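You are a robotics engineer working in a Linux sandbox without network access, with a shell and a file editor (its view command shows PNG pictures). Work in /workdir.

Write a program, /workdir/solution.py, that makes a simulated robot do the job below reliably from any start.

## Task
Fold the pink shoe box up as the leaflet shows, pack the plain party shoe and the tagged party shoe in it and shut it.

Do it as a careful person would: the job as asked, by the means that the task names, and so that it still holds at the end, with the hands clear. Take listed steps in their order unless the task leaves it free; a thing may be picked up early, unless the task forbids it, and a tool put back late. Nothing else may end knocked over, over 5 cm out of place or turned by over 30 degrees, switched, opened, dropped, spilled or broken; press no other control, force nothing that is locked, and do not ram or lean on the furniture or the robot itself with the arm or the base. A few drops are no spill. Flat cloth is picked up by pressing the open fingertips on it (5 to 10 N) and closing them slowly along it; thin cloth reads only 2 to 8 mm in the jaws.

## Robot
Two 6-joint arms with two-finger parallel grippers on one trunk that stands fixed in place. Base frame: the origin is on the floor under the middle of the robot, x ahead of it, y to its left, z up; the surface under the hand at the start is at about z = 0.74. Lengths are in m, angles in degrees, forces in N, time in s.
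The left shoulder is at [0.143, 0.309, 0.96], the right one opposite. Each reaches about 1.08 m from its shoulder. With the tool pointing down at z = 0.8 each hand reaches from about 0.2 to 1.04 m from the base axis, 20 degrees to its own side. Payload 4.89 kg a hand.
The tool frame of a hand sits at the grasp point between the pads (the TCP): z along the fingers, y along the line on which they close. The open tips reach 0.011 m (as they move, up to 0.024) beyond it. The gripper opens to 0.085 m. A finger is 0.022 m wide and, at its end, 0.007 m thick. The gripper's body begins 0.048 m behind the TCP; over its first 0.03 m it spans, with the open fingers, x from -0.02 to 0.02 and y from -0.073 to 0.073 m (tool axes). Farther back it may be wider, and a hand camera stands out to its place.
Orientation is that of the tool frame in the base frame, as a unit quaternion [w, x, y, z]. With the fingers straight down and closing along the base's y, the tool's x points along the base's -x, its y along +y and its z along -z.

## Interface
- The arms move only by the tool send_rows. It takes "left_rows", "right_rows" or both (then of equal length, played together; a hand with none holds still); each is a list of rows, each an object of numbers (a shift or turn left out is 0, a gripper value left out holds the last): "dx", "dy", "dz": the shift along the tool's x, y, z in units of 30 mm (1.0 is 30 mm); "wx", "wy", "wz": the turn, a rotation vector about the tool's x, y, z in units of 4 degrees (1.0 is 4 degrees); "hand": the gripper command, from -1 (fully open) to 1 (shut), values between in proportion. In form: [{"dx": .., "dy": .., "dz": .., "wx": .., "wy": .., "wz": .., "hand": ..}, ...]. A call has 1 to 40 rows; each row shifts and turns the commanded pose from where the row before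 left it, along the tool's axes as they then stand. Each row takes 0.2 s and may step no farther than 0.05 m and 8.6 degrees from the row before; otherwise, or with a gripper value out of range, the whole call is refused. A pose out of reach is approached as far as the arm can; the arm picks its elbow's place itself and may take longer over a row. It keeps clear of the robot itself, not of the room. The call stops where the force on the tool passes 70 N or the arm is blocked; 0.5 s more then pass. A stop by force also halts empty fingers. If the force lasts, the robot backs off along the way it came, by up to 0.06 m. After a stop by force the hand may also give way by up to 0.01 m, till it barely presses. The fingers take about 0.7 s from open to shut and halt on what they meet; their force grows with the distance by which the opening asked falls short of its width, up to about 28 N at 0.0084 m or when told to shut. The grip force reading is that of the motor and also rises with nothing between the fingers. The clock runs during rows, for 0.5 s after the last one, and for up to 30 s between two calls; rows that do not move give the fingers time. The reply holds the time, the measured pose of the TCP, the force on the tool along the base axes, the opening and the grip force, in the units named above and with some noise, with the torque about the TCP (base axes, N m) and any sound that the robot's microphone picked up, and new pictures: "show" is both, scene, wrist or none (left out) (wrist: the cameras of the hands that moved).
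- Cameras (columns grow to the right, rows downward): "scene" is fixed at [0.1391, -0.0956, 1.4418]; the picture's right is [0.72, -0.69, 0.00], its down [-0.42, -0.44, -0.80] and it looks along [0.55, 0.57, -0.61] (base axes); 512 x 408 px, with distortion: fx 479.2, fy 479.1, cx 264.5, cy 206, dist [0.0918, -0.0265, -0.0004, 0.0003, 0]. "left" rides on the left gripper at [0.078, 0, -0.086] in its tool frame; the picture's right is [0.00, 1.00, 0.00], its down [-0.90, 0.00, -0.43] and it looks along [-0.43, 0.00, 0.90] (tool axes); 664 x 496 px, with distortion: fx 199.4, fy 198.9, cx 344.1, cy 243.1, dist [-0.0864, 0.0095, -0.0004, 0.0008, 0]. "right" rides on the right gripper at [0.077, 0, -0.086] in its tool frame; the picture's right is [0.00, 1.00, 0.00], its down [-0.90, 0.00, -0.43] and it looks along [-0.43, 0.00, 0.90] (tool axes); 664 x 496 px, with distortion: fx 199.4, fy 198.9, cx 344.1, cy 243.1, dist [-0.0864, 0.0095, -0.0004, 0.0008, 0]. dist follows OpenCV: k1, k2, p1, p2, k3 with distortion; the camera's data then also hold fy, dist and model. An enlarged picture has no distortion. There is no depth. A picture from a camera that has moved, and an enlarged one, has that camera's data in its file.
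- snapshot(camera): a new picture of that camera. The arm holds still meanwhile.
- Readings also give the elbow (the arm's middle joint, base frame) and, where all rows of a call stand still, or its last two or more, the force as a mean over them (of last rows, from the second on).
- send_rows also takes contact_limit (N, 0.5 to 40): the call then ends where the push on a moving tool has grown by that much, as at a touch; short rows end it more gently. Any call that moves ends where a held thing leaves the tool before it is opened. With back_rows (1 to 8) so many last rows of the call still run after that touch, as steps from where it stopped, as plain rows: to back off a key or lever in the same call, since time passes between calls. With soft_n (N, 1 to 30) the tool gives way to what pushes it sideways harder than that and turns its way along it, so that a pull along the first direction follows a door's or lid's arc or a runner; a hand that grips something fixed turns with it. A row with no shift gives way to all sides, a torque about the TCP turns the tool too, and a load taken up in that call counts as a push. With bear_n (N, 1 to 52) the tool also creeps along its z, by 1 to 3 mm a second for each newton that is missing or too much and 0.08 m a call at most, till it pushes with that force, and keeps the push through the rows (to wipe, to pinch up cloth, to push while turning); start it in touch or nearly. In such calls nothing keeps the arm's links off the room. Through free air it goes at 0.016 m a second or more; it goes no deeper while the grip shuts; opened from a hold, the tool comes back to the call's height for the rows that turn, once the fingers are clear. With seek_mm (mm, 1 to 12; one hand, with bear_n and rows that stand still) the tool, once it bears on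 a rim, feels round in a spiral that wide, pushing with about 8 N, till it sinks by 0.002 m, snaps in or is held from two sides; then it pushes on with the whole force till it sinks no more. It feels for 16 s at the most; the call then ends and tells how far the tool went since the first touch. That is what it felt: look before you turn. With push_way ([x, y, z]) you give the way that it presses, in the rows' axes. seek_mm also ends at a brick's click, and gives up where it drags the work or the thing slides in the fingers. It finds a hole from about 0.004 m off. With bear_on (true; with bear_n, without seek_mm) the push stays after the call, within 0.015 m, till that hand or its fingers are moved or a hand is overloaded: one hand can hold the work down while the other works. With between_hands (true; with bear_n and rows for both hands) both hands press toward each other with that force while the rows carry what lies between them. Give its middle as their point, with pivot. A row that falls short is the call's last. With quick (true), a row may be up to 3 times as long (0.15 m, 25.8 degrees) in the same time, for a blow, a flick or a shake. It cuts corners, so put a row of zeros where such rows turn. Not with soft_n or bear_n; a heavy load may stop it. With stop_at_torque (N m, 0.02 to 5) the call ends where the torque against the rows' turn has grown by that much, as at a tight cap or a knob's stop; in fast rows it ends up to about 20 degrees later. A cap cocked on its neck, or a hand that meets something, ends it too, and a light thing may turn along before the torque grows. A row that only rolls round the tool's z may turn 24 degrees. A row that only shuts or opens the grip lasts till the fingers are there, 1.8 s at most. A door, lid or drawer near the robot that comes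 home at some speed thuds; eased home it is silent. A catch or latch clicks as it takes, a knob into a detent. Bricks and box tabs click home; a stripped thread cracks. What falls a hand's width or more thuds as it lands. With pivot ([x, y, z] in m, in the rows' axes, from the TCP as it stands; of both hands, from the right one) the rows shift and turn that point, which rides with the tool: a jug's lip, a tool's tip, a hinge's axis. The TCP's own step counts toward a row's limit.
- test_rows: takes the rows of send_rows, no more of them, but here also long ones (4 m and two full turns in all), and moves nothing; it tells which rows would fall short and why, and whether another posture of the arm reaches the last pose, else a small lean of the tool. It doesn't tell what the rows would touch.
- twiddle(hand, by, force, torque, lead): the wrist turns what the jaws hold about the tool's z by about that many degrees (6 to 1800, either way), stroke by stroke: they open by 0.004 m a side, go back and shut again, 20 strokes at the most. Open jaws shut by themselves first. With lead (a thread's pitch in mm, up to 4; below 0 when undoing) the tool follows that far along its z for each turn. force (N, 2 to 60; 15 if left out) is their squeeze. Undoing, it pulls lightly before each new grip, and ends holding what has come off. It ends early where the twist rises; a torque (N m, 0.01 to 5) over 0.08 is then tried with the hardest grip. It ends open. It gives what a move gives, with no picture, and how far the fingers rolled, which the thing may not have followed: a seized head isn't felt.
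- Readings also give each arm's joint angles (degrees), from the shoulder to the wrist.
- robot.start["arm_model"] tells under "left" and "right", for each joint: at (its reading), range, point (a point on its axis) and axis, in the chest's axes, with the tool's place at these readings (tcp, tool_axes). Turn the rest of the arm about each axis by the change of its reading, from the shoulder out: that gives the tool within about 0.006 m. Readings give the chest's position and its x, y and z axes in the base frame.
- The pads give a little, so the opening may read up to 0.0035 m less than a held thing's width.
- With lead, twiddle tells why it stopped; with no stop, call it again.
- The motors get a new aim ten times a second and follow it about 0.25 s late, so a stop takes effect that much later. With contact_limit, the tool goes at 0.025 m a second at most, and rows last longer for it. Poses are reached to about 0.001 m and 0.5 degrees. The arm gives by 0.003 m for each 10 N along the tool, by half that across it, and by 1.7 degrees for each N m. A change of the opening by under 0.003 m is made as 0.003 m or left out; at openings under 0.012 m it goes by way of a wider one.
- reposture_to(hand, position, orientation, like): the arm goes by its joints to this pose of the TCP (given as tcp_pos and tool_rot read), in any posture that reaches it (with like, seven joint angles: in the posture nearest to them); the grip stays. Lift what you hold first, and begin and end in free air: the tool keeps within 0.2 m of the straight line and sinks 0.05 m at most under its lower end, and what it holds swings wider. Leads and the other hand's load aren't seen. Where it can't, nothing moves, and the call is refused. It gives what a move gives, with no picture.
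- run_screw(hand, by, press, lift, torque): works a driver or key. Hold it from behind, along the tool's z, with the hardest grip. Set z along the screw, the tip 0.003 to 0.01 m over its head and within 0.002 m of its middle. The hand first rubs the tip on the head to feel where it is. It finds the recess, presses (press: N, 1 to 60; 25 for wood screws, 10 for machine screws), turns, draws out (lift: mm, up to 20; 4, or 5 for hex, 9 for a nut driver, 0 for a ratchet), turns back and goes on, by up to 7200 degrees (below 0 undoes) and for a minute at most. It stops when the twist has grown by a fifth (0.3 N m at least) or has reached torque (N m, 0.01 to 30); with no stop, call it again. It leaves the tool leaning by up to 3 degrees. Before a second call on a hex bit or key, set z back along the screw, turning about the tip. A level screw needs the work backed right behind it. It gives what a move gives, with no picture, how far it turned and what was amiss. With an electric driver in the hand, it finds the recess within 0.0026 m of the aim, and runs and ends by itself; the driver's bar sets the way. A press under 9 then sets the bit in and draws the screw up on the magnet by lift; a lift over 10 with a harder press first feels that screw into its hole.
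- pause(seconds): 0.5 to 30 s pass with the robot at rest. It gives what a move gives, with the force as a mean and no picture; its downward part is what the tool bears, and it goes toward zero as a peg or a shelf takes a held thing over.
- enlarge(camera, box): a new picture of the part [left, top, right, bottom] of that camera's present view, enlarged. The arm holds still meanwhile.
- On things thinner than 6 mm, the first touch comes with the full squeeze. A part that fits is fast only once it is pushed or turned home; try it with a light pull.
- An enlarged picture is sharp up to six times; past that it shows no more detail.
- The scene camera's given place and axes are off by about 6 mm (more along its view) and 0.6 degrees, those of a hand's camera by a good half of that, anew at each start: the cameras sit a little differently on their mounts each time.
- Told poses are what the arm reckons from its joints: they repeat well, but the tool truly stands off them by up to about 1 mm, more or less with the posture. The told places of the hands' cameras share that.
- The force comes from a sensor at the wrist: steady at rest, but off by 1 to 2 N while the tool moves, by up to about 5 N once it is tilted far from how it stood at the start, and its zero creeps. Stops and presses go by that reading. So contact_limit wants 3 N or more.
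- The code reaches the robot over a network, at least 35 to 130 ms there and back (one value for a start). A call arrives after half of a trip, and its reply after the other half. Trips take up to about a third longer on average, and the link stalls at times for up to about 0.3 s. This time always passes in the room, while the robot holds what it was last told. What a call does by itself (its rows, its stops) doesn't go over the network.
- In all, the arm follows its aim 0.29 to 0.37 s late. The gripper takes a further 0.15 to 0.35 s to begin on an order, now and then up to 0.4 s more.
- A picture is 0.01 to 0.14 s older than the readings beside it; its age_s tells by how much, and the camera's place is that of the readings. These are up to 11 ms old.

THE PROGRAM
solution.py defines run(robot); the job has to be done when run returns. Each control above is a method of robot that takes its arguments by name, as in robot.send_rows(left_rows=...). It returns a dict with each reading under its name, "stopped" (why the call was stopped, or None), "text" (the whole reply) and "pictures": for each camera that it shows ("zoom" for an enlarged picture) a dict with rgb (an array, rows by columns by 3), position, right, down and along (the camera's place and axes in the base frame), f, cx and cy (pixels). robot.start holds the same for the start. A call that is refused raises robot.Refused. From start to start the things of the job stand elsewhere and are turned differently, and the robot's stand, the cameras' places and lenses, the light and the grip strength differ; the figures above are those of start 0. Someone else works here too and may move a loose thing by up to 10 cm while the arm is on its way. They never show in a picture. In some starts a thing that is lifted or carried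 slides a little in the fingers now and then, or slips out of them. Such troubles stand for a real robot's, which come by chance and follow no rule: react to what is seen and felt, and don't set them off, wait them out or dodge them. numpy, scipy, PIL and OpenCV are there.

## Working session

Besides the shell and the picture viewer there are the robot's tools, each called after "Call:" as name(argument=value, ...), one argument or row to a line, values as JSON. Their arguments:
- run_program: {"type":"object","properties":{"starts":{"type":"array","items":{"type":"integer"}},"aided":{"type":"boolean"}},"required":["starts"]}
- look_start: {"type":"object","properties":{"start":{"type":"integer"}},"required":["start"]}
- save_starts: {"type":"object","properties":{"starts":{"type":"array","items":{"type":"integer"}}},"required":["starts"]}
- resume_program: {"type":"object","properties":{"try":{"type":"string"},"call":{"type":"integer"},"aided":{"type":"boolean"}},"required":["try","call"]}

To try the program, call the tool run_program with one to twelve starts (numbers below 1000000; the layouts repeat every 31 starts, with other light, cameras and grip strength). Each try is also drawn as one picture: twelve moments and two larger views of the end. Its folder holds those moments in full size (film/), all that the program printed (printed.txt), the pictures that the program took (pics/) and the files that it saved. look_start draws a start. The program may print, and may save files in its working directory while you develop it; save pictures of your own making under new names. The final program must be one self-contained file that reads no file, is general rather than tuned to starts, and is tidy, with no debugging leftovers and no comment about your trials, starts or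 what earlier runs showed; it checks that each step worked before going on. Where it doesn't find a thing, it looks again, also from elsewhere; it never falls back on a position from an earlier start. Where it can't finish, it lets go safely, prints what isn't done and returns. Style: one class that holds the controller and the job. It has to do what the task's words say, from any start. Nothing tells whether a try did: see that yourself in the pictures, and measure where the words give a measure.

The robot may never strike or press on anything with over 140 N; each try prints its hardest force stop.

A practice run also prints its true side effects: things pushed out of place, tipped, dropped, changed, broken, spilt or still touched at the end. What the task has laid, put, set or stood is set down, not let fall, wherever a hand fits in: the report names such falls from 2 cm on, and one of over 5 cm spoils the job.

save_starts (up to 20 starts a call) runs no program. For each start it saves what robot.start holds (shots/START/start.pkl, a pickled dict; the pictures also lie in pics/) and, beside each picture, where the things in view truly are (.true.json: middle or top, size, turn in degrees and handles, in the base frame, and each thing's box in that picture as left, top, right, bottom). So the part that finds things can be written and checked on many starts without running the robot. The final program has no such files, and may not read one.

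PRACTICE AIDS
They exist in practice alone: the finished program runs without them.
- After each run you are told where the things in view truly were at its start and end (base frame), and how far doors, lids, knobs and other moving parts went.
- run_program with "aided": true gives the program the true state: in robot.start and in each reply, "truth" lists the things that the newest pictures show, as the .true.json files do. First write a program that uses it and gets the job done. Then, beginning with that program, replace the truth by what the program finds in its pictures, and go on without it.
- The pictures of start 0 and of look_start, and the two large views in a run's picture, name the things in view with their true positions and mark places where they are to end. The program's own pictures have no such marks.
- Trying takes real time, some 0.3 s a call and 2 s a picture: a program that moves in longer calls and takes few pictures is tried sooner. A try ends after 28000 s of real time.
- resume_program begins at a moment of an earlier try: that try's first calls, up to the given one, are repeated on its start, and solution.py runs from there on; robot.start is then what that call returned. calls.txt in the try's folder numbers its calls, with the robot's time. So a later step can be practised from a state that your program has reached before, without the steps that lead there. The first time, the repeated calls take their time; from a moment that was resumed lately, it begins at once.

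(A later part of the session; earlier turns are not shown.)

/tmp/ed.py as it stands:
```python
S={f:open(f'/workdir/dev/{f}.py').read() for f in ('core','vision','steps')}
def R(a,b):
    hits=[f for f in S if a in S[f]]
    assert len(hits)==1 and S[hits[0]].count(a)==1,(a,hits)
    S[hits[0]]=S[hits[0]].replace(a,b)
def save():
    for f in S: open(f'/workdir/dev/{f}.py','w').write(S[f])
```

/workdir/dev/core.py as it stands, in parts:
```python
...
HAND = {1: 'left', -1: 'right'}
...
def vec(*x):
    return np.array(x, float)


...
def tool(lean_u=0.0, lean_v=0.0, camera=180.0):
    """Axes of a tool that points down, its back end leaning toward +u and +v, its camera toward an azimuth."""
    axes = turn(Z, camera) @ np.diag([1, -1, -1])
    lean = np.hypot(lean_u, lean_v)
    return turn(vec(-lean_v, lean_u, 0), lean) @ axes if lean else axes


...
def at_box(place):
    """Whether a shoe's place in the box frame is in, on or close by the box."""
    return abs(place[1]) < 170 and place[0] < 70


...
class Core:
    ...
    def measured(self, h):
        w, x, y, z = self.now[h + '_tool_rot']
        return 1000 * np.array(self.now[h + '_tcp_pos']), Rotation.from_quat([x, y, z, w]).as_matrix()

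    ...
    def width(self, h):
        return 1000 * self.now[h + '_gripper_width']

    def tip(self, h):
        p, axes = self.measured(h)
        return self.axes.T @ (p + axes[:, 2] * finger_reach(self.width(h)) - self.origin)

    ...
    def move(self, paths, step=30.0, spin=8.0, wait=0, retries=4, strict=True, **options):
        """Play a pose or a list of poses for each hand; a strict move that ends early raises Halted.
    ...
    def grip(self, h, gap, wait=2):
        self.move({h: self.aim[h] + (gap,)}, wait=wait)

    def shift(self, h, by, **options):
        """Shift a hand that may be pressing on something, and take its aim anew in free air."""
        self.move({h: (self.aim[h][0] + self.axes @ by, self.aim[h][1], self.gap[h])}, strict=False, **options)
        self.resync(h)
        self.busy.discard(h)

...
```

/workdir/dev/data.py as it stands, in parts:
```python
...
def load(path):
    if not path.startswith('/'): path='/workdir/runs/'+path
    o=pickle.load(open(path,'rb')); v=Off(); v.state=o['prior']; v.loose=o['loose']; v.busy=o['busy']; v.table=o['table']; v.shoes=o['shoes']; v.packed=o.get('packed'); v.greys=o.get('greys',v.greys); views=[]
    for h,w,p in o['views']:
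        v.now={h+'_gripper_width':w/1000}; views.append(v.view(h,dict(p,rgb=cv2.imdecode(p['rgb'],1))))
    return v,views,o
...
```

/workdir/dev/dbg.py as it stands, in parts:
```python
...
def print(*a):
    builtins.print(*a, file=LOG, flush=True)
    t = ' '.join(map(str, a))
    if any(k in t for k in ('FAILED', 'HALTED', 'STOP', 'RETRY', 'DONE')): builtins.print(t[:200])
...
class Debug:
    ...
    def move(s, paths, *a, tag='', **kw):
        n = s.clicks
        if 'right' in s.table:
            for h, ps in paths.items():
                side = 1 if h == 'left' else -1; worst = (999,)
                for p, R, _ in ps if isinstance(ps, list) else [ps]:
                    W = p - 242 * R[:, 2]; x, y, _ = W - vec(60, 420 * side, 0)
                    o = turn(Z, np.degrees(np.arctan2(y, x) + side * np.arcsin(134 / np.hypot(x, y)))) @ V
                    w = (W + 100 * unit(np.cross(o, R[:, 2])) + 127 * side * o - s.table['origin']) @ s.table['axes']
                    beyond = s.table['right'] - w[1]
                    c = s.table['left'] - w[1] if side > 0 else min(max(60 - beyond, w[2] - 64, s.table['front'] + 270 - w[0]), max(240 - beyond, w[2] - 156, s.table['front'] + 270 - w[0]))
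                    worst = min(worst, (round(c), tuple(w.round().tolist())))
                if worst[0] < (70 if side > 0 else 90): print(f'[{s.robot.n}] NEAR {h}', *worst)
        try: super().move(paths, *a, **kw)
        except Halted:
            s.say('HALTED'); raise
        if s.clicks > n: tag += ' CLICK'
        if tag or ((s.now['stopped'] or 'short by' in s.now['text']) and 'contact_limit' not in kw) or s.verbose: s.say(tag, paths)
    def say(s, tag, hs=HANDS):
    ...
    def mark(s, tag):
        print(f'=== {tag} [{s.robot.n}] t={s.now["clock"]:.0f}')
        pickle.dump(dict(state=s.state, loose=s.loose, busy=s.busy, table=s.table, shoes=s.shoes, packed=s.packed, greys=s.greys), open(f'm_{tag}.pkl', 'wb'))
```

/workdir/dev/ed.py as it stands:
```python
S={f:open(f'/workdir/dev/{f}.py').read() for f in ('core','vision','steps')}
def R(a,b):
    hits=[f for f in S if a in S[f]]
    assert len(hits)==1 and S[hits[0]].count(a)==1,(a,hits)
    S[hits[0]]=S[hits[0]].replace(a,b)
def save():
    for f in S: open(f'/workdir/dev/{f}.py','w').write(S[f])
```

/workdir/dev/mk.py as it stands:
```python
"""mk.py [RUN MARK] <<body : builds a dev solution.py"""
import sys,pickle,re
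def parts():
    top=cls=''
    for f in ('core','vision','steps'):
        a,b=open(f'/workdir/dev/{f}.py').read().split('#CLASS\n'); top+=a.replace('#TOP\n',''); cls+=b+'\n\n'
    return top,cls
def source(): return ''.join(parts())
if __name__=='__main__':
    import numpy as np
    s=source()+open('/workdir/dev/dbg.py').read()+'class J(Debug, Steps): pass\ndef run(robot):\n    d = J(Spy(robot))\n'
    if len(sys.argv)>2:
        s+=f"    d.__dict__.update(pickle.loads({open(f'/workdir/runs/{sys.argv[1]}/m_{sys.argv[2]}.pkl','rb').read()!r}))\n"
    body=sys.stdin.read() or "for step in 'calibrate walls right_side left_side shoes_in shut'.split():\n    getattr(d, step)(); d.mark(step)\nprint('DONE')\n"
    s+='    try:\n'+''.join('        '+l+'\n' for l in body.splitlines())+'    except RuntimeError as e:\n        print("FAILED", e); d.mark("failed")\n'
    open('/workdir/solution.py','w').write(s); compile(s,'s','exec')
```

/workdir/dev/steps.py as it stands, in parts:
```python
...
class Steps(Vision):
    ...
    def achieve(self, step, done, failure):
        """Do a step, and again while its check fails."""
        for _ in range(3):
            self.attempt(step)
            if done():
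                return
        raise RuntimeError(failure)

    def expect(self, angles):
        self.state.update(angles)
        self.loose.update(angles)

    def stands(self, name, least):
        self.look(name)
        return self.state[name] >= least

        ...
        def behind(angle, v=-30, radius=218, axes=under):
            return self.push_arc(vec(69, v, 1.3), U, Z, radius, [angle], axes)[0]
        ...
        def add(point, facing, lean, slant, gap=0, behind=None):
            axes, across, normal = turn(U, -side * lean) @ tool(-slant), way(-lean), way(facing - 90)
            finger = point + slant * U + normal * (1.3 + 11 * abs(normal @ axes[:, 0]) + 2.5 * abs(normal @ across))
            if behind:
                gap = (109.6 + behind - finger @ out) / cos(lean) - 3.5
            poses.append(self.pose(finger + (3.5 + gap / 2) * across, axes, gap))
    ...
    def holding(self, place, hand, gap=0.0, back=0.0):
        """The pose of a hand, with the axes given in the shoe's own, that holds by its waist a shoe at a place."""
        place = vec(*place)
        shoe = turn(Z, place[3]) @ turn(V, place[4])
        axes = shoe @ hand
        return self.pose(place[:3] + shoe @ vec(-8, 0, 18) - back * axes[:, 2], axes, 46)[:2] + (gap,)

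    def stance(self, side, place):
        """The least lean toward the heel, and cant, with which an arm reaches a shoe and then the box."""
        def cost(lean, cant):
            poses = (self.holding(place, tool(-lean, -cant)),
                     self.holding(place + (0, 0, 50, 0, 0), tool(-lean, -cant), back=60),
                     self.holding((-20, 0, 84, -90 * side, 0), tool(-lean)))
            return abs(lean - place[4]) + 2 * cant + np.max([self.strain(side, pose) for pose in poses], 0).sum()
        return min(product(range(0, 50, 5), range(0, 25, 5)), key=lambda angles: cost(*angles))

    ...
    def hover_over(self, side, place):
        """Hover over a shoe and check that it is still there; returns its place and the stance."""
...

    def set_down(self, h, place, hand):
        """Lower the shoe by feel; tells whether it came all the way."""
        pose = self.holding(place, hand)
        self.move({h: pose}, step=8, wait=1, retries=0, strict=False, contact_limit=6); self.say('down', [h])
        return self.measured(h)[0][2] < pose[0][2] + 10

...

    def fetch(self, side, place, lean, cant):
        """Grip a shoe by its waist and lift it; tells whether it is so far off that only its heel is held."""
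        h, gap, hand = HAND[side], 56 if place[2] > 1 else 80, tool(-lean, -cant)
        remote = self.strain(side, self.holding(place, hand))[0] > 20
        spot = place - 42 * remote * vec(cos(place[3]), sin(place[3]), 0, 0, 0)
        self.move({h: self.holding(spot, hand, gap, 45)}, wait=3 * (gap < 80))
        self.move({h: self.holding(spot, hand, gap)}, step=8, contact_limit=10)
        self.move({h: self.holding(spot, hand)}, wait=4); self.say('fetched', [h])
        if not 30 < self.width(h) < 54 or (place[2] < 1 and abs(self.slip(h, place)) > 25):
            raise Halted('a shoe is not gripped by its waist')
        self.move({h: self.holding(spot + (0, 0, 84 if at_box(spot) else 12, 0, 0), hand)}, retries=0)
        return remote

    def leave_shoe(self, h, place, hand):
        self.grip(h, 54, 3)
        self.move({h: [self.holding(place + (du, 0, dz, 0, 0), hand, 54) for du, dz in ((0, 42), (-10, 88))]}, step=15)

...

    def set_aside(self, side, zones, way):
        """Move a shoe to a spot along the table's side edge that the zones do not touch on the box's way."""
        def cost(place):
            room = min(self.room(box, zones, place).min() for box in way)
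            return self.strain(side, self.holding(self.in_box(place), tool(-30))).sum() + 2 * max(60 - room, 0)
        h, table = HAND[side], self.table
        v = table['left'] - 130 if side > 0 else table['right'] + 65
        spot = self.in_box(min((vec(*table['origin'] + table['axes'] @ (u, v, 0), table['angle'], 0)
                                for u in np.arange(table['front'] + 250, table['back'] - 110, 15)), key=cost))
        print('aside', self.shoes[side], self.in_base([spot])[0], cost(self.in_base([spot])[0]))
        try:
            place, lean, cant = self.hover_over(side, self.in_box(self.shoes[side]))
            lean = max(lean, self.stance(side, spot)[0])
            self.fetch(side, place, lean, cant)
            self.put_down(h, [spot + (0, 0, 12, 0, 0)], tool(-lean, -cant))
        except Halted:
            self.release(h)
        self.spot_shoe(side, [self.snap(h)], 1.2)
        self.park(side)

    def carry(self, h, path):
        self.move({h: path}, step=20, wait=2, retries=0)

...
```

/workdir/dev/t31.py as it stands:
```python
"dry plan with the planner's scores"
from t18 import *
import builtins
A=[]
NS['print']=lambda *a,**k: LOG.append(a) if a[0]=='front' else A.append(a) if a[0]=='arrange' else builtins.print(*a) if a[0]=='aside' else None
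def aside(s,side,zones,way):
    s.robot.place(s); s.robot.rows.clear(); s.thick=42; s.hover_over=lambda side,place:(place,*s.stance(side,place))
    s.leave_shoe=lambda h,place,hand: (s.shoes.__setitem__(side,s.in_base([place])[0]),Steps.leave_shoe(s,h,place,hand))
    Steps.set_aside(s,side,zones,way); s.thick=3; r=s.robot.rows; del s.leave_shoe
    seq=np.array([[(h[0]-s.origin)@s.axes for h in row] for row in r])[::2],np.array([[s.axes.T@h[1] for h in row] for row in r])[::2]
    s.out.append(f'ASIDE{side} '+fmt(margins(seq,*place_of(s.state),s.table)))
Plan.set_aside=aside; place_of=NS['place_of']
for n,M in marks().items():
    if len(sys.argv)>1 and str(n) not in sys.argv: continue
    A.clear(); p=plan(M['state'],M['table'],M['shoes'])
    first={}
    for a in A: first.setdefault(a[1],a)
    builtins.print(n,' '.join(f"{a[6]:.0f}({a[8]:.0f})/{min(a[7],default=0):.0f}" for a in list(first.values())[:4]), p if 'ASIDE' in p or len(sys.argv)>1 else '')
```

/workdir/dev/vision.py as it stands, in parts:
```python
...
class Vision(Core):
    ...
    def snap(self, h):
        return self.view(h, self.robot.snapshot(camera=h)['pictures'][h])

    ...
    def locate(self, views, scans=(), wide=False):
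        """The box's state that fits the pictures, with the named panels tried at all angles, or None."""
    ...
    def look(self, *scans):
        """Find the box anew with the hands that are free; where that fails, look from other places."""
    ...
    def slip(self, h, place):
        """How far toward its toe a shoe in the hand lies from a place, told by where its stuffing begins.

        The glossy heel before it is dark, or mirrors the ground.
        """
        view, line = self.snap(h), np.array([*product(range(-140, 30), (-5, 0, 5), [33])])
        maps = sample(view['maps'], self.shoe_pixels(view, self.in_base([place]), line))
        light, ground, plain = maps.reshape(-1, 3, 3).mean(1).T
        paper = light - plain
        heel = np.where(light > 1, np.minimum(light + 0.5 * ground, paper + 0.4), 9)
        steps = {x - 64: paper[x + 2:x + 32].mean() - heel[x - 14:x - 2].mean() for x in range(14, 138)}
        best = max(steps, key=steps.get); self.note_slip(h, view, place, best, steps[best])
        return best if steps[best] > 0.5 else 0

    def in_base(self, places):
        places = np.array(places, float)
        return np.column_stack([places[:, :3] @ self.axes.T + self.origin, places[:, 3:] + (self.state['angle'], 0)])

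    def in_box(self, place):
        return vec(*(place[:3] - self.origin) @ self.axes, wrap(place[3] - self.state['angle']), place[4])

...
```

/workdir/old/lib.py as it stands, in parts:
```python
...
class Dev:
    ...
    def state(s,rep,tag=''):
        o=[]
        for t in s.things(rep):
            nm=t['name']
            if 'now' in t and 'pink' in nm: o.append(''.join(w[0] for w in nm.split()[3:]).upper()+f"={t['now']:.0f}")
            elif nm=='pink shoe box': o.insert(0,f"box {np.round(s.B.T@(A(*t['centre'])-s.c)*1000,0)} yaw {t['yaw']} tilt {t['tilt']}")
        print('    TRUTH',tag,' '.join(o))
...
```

```bash
cd /workdir/dev; cat > /tmp/e.py <<'EOF'
from ed import *
R("[behind(a, np.interp(a, (35, 75), (-58, -30))) for a in range(20, 106, 5)]","[behind(a) for a in range(20, 106, 5)]")
R("[behind(a) for a in range(98, 37, -10)]","[behind(a) for a in range(100, 39, -10)]")
R("def behind(angle, v=-30,","def behind(angle, v=-58,")
R("behind(angle, -130), behind(angle, -45)]","behind(angle, -130), behind(angle)]")
R("[behind(a, -30, min(218","[behind(a, 28 * k - 58, min(218")
save()
EOF
PYTHONPATH=. python3 /tmp/e.py; cd ..;  python3 dev/mk.py 102_start0 calibrate <<'EOF'
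d.expect({'front': 88, 'left front ear': -27, 'right front ear': -27,'back': 35, 'lid': 0, 'left back ear': 0, 'right back ear': 0}); d.state.update(x=492, y=475, angle=-14); d.look('back')
d.achieve(d.raise_back, lambda: d.stands('back', 80), 'the back wall does not stand'); d.mark('walls')
for step in 'right_side left_side shoes_in shut'.split():
    getattr(d, step)(); d.mark(step)
print('DONE')
EOF
cd dev; cat > /tmp/e.py <<'EOF'
from ed import *
i=S['steps'].index("    def set_down("); j=S['steps'].index("    def fetch(")
S['steps']=S['steps'][:i]+'''    def lower(self, h, way, hand):
        """Lower the shoe by feel along a way; tells whether it came to the way's end."""
        path = [self.holding(place, hand) for place in way]
        self.move({h: path}, step=8, wait=1, retries=0, strict=False, contact_limit=6); self.say('down', [h])
        return self.measured(h)[0][2] < path[-1][0][2] + 10

    def put_in(self, side, u, height, hand):
        """Dip the shoe's toe into the box and bring it up to the far wall, then lower the heel.

        A shoe that sits too far forward in the fingers so pushes the box along under itself.
        """
        h, heading = HAND[side], -90 * side
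        self.state = self.locate([self.snap(HAND[-side])]) or self.state
        dip = [(u, side * v, z, heading, 18) for v, z in ((35, 90), (35, 56), (-17, 52))]
        self.move({h: self.holding(dip[0], hand)}, retries=0)
        if self.lower(h, dip[1:], hand):
            reached = self.in_base(dip)[-1]
            self.state = self.locate([self.snap(HAND[-side])]) or self.state
            v = self.in_box(reached)[1]
            self.lower(h, [(u, v + side * dv, z, heading, 0) for dv, z in ((5, 35), (15, 2.6 + height))], hand)

'''+S['steps'][j:]
i=S['steps'].index("    def leave_shoe("); j=S['steps'].index("    def set_aside(")
S['steps']=S['steps'][:i]+'''    def leave_shoe(self, h):
        self.grip(h, max(54, self.width(h) + 9), 3)
        self.shift(h, 42 * Z, step=15)
        self.shift(h, 46 * Z - 10 * U, step=15)

    def put_down(self, h, way, hand):
        """Carry a shoe along a way and set it on the table at the way's end."""
        self.move({h: [self.holding(place, hand) for place in way]}, step=20, retries=0)
        self.lower(h, [(*way[-1][:2], -2, *way[-1][3:])], hand)

    def stow(self, side, place, u, height):
        """Carry a shoe round the lid's wing, across the side wall and down into the box.

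        A shoe that can be reached only by its heel, or that stays on top of the box, is set down beside it.
        """
        place, lean, cant = self.hover_over(side, place)
        h, hand, heading = HAND[side], tool(-lean), -90 * side
        way = [(40, side * 255, 12, 0, 0), (-25, side * 235, 40, 0, 0), (-35, side * 190, 88, heading / 3, 0),
               (-30, side * 100, 88, heading, 0), (min(u, -12), side * 35, 88, heading, 0)]
        if self.fetch(side, place, lean, cant):
            self.put_down(h, way[:1], hand)
        else:
            self.carry(h, [self.holding(step, hand) for step in way[4 * at_box(place):]])
            self.put_in(side, u, height, hand)
            if self.tip(h)[2] > 72:
                self.shift(h, 55 * Z, retries=0)
                self.put_down(h, [vec(*step) + (0, 0, dz, 0, 0) for step, dz in zip(way[3::-1], (40, 40, 40, 20))], hand)
        self.leave_shoe(h)

'''+S['steps'][j:]
R('''            self.put_down(h, [spot + (0, 0, 12, 0, 0)], tool(-lean, -cant))
''','''            self.put_down(h, [spot + (0, 0, 12, 0, 0)], tool(-lean, -cant))
            self.leave_shoe(h)
''')
R("84 if at_box(spot) else 12","88 if at_box(spot) else 12")
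R("product(range(0, 50, 5), range(0, 25, 5))","product(range(15, 50, 5), range(0, 25, 5))")
R("return best if steps[best] > 0.5 else 0","return best if steps[best] > 1 else 0")
save()
EOF
PYTHONPATH=. python3 /tmp/e.py
```

```text
(no output)
```

Call:
resume_program(
  try="102_start0",
  call=88,
  aided=true,
)

```text
start 0: the program ran to its end; ended at 795 s after 248 calls; force stops 0; side effects: none; picture: runs/105_start0/film.png
truly, at the start (base frame, m): pink shoe box middle [0.549, 0.478, 0.741], turned -88.0 degrees; plain party shoe middle [0.742, 0.73, 0.76], turned 25.0 degrees; pink shoe box inside top [0.553, 0.478, 0.743], turned -88.0 degrees; tagged party shoe middle [0.647, 0.184, 0.76], turned 17.0 degrees; pink shoe box left outer wall middle [0.543, 0.618, 0.741], turned to 0.0 degrees (shut 90.0, open 0.0); pink shoe box left front ear middle [0.444, 0.61, 0.741], turned to -0.0 degrees (shut 90.0, open 0.0); leather sole middle [0.775, -0.055, 0.782], turned 180.0 degrees; pink shoe box left wall top middle [0.542, 0.652, 0.741], turned to 0.0 degrees (shut 90.0, open 0.0); pink shoe box left inner wall middle [0.541, 0.687, 0.741], turned to 0.0 degrees (shut 90.0, open 0.0); pink shoe box front wall middle [0.448, 0.474, 0.741], turned to 0.0 degrees (shut 90.0, open 0.0); pink shoe box left back ear middle [0.643, 0.617, 0.741], turned to 0.0 degrees (shut 90.0, open 0.0); unsoled court shoe middle [0.775, -0.179, 0.83], turned -180.0 degrees; sole rest middle [0.775, -0.03, 0.77], turned -180.0 degrees; pink shoe box back wall middle [0.649, 0.482, 0.741], turned to -0.0 degrees (shut 90.0, open 0.0); steel shank middle [0.815, 0.023, 0.779], turned 180.0 degrees; pink shoe box right inner wall middle [0.557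, 0.269, 0.741], turned to 0.0 degrees (shut 90.0, open 0.0)
truly, at the end (base frame, m): pink shoe box right wall top middle [0.63, 0.143, 0.805], turned to 86.3 degrees (shut 90.0, open 0.0); pink shoe box left wall top middle [0.709, 0.338, 0.805], turned to 86.8 degrees (shut 90.0, open 0.0); pink shoe box right lid wing middle [0.631, 0.151, 0.779], turned to 88.8 degrees (shut 90.0, open 0.0); pink shoe box left lid wing middle [0.705, 0.332, 0.779], turned to 87.9 degrees (shut 90.0, open 0.0); pink shoe box right outer wall middle [0.628, 0.14, 0.773], turned to 89.6 degrees (shut 90.0, open 0.0); pink shoe box right inner wall middle [0.631, 0.147, 0.774], turned to 93.2 degrees (shut 90.0, open 0.0); pink shoe box left outer wall middle [0.71, 0.341, 0.773], turned to 89.6 degrees (shut 90.0, open 0.0); pink shoe box left inner wall middle [0.707, 0.335, 0.774], turned to 93.6 degrees (shut 90.0, open 0.0); pink shoe box lid middle [0.669, 0.241, 0.803], turned to 90.0 degrees (shut 90.0, open 0.0); pink shoe box tuck flap middle [0.607, 0.266, 0.774], turned to 89.6 degrees (shut 90.0, open 0.0); pink shoe box front wall middle [0.605, 0.267, 0.773], turned to 89.1 degrees (shut 90.0, open 0.0); pink shoe box back wall middle [0.732, 0.215, 0.773], turned to 91.2 degrees (shut 90.0, open 0.0); leather sole middle [0.775, -0.055, 0.782], turned 180.0 degrees; steel shank middle [0.815, 0.023, 0.779], turned 180.0 degrees; sole rest middle [0.775, -0.03, 0.77], turned -180.0 degrees; unsoled court shoe middle [0.775, -0.179, 0.83], turned -179.0 degrees
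truly, parts that move: pink shoe box left outer wall turns from 90 (shut) to 0 (open) degrees: 0 at the start, -0.1 to 90.5 on the way, 89.6 at the end; pink shoe box left front ear turns from 90 (shut) to 0 (open) degrees: -0 at the start, -19 to 158.7 on the way, 89.6 at the end; pink shoe box left wall top turns from 90 (shut) to 0 (open) degrees: 0 at the start, -1 to 92.6 on the way, 86.8 at the end; pink shoe box left inner wall turns from 90 (shut) to 0 (open) degrees: 0 at the start, 0 to 132.9 on the way, 93.6 at the end; pink shoe box front wall turns from 90 (shut) to 0 (open) degrees: 0 at the start, 0 to 101.9 on the way, 89.1 at the end; pink shoe box left back ear turns from 90 (shut) to 0 (open) degrees: 0 at the start, -60.8 to 158.9 on the way, 89.6 at the end; pink shoe box back wall turns from 90 (shut) to 0 (open) degrees: -0 at the start, -0.2 to 156.8 on the way, 91.2 at the end; pink shoe box right inner wall turns from 90 (shut) to 0 (open) degrees: 0 at the start, -0.2 to 125 on the way, 93.2 at the end
[12] HALTED |l [-10 205 7] F[-4 -7 35] w0.0 |r [ 60 -31 53] F[ 0 -1 -2] w0.0 ## right hand out of reach, approached as far as the arm can: row 7 (row 7: joint 3 at its end (1 is at the shoulder); shor
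DONE
```

```bash
cd /workdir/dev; python3 t31.py `seq 0 20` > /tmp/plan_a.txt; cat > /tmp/e.py <<'EOF'
from ed import *
R('''        """By how much a wrist is too far from its shoulder, and too near to it, to the other one and to the wall."""
''','''        """By how much a wrist is too far from its shoulder, too near to it or to the other one, and too far out.

        Beyond the table's left edge is a wall, and beyond its right edge a bench with things on it.
        """
''')
R('''        room = self.table['left'] - (self.shoulders[side] + wrist - self.table['origin']) @ self.table['axes'][:, 1]
        return np.maximum((np.linalg.norm(wrist) - 785, 310 - radius, 325 - np.hypot(*across[:2]), 76 - room), 0)
''','''        _, v, z = (self.shoulders[side] + wrist - self.table['origin']) @ self.table['axes']
        out = max(v + 76 - self.table['left'], min(self.table['right'] - 150 - v, 215 - z))
        return np.maximum((np.linalg.norm(wrist) - 785, 310 - radius, 325 - np.hypot(*across[:2]), out), 0)
''')
R('''        self.table, self.shoes, self.packed = dict(left=np.inf, origin=self.origin, axes=self.axes), {}, None
''','''        self.table = dict(left=np.inf, right=-np.inf, origin=self.origin, axes=self.axes)
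        self.shoes, self.packed = {}, None
''')
R("[(-1, (285, -140, 150), 4, -51), (-1, (87, -30, 51), 45, -30), (1, (-15, -20, 100), -20, 28),\n                      (1, (-69, 35, 32), 0, 0)], right=330, depth=180)","[(-1, (285, -140, 150), 4, -51), (-1, (285, -57, 40), 4, -51), (-1, (87, -30, 51), 45, -30),\n                      (1, (-15, -20, 100), -20, 28), (1, (-69, 35, 32), 0, 0)], depth=180)")
save()
EOF
PYTHONPATH=. python3 /tmp/e.py; sed -i "s/if 'right' in s.table:/if 'front' in s.table:/" dbg.py; python3 t31.py `seq 0 20` > /tmp/plan_b.txt; diff /tmp/plan_a.txt /tmp/plan_b.txt | cut -c1-330; grep -c . /tmp/plan_b.txt; grep -o "[lr]shoe[^|]*" /tmp/plan_b.txt | tr '\n' ' '
```

```text
1,2c1,2
< 0 -68(0)/32 -53(0)/32 -40(0)/35 -54(0)/32 fr(549,476,2;172) | ba(498,452,-22;121) bench=-31| ri(600,443,-18;223) links=11| le(564,320,2;187) | lshoe15/0 | rshoe20/0 farR=-42| sh(642,251,-22;265) 
< 1 -3(0)/76 -1(0)/89 -3(0)/161 -3(0)/59 fr(676,-88,-19;168) | ba(655,-40,-45;119) | ri(667,-28,-46;119) | le(643,-52,-22;119) | lshoe45/0 | rshoe15/0 | sh(643,-52,-22;119) 
---
> 0 -69(0)/32 -57(0)/33 -40(0)/33 -54(0)/32 fr(549,476,2;172) | ba(504,458,-23;127) bench=-28| ri(603,443,-18;226) links=11| le(567,320,0;190) | lshoe15/0 | rshoe20/0 farR=-42| sh(642,251,-22;265) 
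> 1 -3(0)/76 -1(0)/83 -3(0)/160 -3(0)/62 fr(676,-88,-19;168) | ba(655,-40,-45;119) | ri(673,-25,-46;121) | le(622,-73,-22;119) | lshoe45/0 | rshoe15/0 | sh(646,-49,-22;119) 
4c4
< 3 -0(0)/39 -1(0)/37 -0(0)/93 -0(0)/80 fr(615,0,-71;160) | ba(630,6,-45;166) | ri(651,-12,-42;194) bench=5| le(591,-21,-22;158) | lshoe15/0 | rshoe15/0 | sh(597,-24,-24;164) 
---
> 3 -0(0)/39 -1(0)/34 -0(0)/93 -0(0)/80 fr(615,0,-71;160) | ba(630,6,-45;166) | ri(657,-15,-47;200) | le(591,-21,-22;158) | lshoe15/0 | rshoe15/0 | sh(597,-24,-24;164) 
6,9c6,9
< 5 -1(0)/50 -0(0)/37 -0(0)/85 -0(0)/37 fr(692,69,-65;164) | ba(653,27,-43;167) | ri(653,27,-43;167) bench=-7| le(590,-21,-22;156) | lshoe40/0 | rshoe15/0 | sh(599,-24,-23;165) 
< 6 -0(0)/44 -0(0)/38 -0(0)/91 -1(0)/37 fr(693,46,-59;180) | ba(642,31,-43;155) | ri(642,31,-43;155) bench=3| le(591,-20,-22;155) | lshoe15/0 | rshoe15/0 | sh(597,-26,-23;163) 
< 7 -0(0)/38 -0(0)/79 -0(0)/120 -1(0)/37 fr(691,-4,-54;164) | ba(640,8,-44;120) | ri(640,8,-44;120) | le(592,-40,-22;120) | lshoe40/0 | rshoe15/0 | sh(616,-16,-22;120) 
< 8 -3(0)/69 -2(0)/69 -4(0)/123 -3(0)/91 fr(700,-57,-28;160) | ba(667,-33,-45;120) | ri(667,-33,-45;120) | le(643,-57,-22;119) | lshoe25/5 wall=3| rshoe15/0 | sh(643,-57,-22;119) 
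---
> 5 -0(0)/38 -4(0)/38 -0(0)/85 -0(0)/37 fr(692,69,-65;164) | ba(638,21,-42;160) | ri(638,21,-42;160) bench=-4| le(590,-21,-22;156) | lshoe40/0 | rshoe15/0 | sh(599,-24,-23;165) 
> 6 -0(0)/37 -4(0)/37 -0(0)/91 -1(0)/37 fr(693,46,-59;180) | ba(633,25,-42;153) | ri(633,25,-42;153) bench=3| le(591,-20,-22;155) | lshoe15/0 | rshoe15/0 | sh(597,-26,-23;163) 
> 7 -0(0)/38 -4(0)/48 -0(0)/120 -1(0)/37 fr(691,-4,-54;164) | ba(640,8,-44;120) | ri(640,8,-44;120) | le(592,-40,-22;120) | lshoe40/0 | rshoe15/0 | sh(616,-16,-22;120) 
> 8 -3(0)/69 -2(0)/53 -3(0)/138 -3(0)/87 fr(700,-57,-28;160) | ba(667,-33,-45;120) | ri(679,-21,-46;120) | le(631,-69,-22;119) | lshoe25/5 wall=3| rshoe15/0 | sh(640,-60,-22;119) 
11c11
< 10 -0(0)/51 -0(0)/72 -0(0)/125 -0(0)/37 fr(658,-12,-35;148) | ba(637,6,-44;120) | ri(637,6,-44;120) | le(595,-36,-22;120) | lshoe15/5 | rshoe15/0 | sh(619,-12,-22;120) 
---
> 10 -0(0)/51 -2(0)/74 -0(0)/131 -0(0)/38 fr(658,-12,-35;148) | ba(637,6,-44;120) | ri(664,18,-50;131) | le(601,-30,-22;120) | lshoe15/5 | rshoe15/0 | sh(619,-12,-22;120) 
13c13
< 12 -0(0)/38 -0(0)/39 -0(0)/130 -0(0)/62 fr(663,11,-66;140) | ba(633,8,-44;121) | ri(642,11,-46;125) | le(597,-25,-22;120) | lshoe40/0 | rshoe15/0 | sh(606,-16,-22;119) 
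---
> 12 -0(0)/38 -2(0)/59 -0(0)/130 -0(0)/62 fr(663,11,-66;140) | ba(633,8,-44;121) | ri(663,29,-50;127) | le(597,-25,-22;120) | lshoe40/0 | rshoe15/0 | sh(606,-16,-22;119) 
15c15
< 14 -0(0)/37 -0(0)/38 -0(0)/79 -1(0)/38 fr(704,85,-53;164) | ba(635,25,-42;159) | ri(635,25,-42;159) bench=0| le(590,-20,-22;160) | lshoe30/0 | rshoe15/0 | sh(599,-23,-23;168) 
---
> 14 -0(0)/37 -2(0)/52 -0(0)/79 -1(0)/38 fr(704,85,-53;164) | ba(635,25,-42;159) | ri(650,43,-46;157) | le(590,-20,-22;160) | lshoe30/0 | rshoe15/0 | sh(599,-23,-23;168) 
16
lshoe15/0  rshoe20/0 farR=-42 lshoe45/0  rshoe15/0  lshoe35/10 wall=10 rshoe15/0  lshoe15/0  rshoe15/0  lshoe15/0  rshoe15/0  lshoe40/0  rshoe15/0  lshoe15/0  rshoe15/0  lshoe40/0  rshoe15/0  lshoe25/5 wall=3 rshoe15/0  lshoe45/0 farL=19 rshoe15/0  lshoe15/5  rshoe15/0  lshoe15/10 wall=7 rshoe15/0  lshoe40/0  rshoe15/0  lshoe40/0  rshoe15/0  lshoe30/0  rshoe15/0  Traceback (most recent call last):
  File "/workdir/dev/t31.py", line 15, in <module>
    A.clear(); p=plan(M['state'],M['table'],M['shoes'])
                 ~~~~^^^^^^^^^^^^^^^^^^^^^^^^^^^^^^^^^^
  File "/workdir/dev/t18.py", line 37, in plan
    for st in (d.walls,d.right_side,d.left_side,d.shoes_in,d.shut): st()
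                                                                    ~~^^
  File "<string>", line 1335, in walls
  File "<string>", line 819, in arrange
  File "/workdir/dev/t31.py", line 9, in aside
    Steps.set_aside(s,side,zones,way); s.thick=3; r=s.robot.rows; del s.leave_shoe
    ~~~~~~~~~~~~~~~^^^^^^^^^^^^^^^^^^
  File "<string>", line 1182, in set_aside
TypeError: aside.<locals>.<lambda>() missing 2 required positional arguments: 'place' and 'hand'
Traceback (most recent call last):
  File "/workdir/dev/t31.py", line 15, in <module>
    A.clear(); p=plan(M['state'],M['table'],M['shoes'])
                 ~~~~^^^^^^^^^^^^^^^^^^^^^^^^^^^^^^^^^^
  File "/workdir/dev/t18.py", line 37, in plan
    for st in (d.walls,d.right_side,d.left_side,d.shoes_in,d.shut): st()
                                                                    ~~^^
  File "<string>", line 1340, in walls
  File "<string>", line 824, in arrange
  File "/workdir/dev/t31.py", line 9, in aside
    Steps.set_aside(s,side,zones,way); s.thick=3; r=s.robot.rows; del s.leave_shoe
    ~~~~~~~~~~~~~~~^^^^^^^^^^^^^^^^^^
  File "<string>", line 1187, in set_aside
TypeError: aside.<locals>.<lambda>() missing 2 required positional arguments: 'place' and 'hand'
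```

```bash
cd /workdir/dev; python3 - <<'EOF'
import json,glob
seen=set()
for f in glob.glob('/workdir/start0/pics/*.true.json')+glob.glob('/workdir/shots/*/pics/*.true.json'):
    t=json.load(open(f)); t=t['things'] if isinstance(t,dict) else t
    for x in t:
        if 'pink' in x['name'] or 'party' in x['name'] or x['name'] in seen: continue
        seen.add(x['name']); print(f[9:22],{k:v for k,v in x.items() if k!='box'})
EOF
grep -h -o "unsoled court shoe middle[^;]*" ../runs/*start0/*.txt ../runs/*start31/*.txt ../runs/*start62/*.txt 2>/dev/null | sort | uniq -c; python3 - <<'EOF'
import pickle,glob
for run in ('105_start0','102_start0','073_start62','070_start0'):
    out=[]
    for f in sorted(glob.glob(f'/workdir/runs/{run}/b_*.pkl')):
        t=pickle.load(open(f,'rb'))['things'].get('unsoled court shoe')
        if t and (not out or out[-1][1:]!=(t['centre'],t['yaw'])): out.append((f[-7:-4],t['centre'],t['yaw']))
    print(run,out)
EOF
```

```text
shots/3/pics/ {'name': 'leaflet', 'centre': [0.942, -0.327, 0.873], 'size': [0.42, 0.193, 0.265], 'yaw': -135.0, 'tilt': 0, 'foot_top_z': [0.74, 1.005]}
shots/3/pics/ {'name': 'steel shank', 'centre': [0.486, -0.524, 0.779], 'size': [0.131, 0.025, 0.039], 'yaw': 135.0, 'tilt': 0, 'foot_top_z': [0.76, 0.799]}
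shots/358/pic {'name': 'leather sole', 'centre': [0.473, -0.552, 0.782], 'size': [0.237, 0.084, 0.044], 'yaw': 135.0, 'tilt': 0, 'foot_top_z': [0.76, 0.804]}
shots/358/pic {'name': 'sole rest', 'centre': [0.491, -0.534, 0.77], 'size': [0.24, 0.14, 0.06], 'yaw': 135.0, 'tilt': 0, 'foot_top_z': [0.74, 0.8]}
shots/381/pic {'name': 'unsoled court shoe', 'centre': [0.386, -0.781, 0.83], 'size': [0.237, 0.083, 0.132], 'yaw': 135.0, 'tilt': 0, 'foot_top_z': [0.764, 0.896]}
105_start0 []
102_start0 []
073_start62 []
070_start0 []
```

```bash
cd /workdir; ls dev | head -100; wc -l dev/core.py dev/vision.py dev/steps.py
```

```text
chk.py
core.py
core_v11.py
core_v12.py
core_v13.py
core_v14.py
core_v15.py
data.py
dbg.py
drop.sh
e.py
e10.py
e11.py
ed.py
ev.py
expo.py
final.py
final_solution.py
gain.py
geo.py
kin.py
layouts.py
mk.py
mk.sh
mock.py
model.py
moved.py
old_steps.py
rect.py
sheet.py
show.py
st.py
steps.py
steps_v10.py
steps_v11.py
steps_v12.py
steps_v13.py
steps_v14.py
steps_v15.py
steps_v6.py
t1.py
t10.py
t11.py
t12.py
t13.py
t14.py
t15.py
t16.py
t17.py
t18.py
t19.py
t2.py
t20.py
t21.py
t22.py
t23.py
t24.py
t25.py
t26.py
t27.py
t28.py
t29.py
t3.py
t30.py
t31.py
t32.py
t33.py
t34.py
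t4.py
t5.py
t6.py
t7.py
t8.py
t9.py
tops.py
tops2.py
v1.py
v2.py
v3.py
vision.py
vision_v10.py
vision_v11.py
vision_v12.py
vision_v13.py
vision_v14.py
vision_v15.py
  260 dev/core.py
  389 dev/vision.py
  727 dev/steps.py
 1376 total
```

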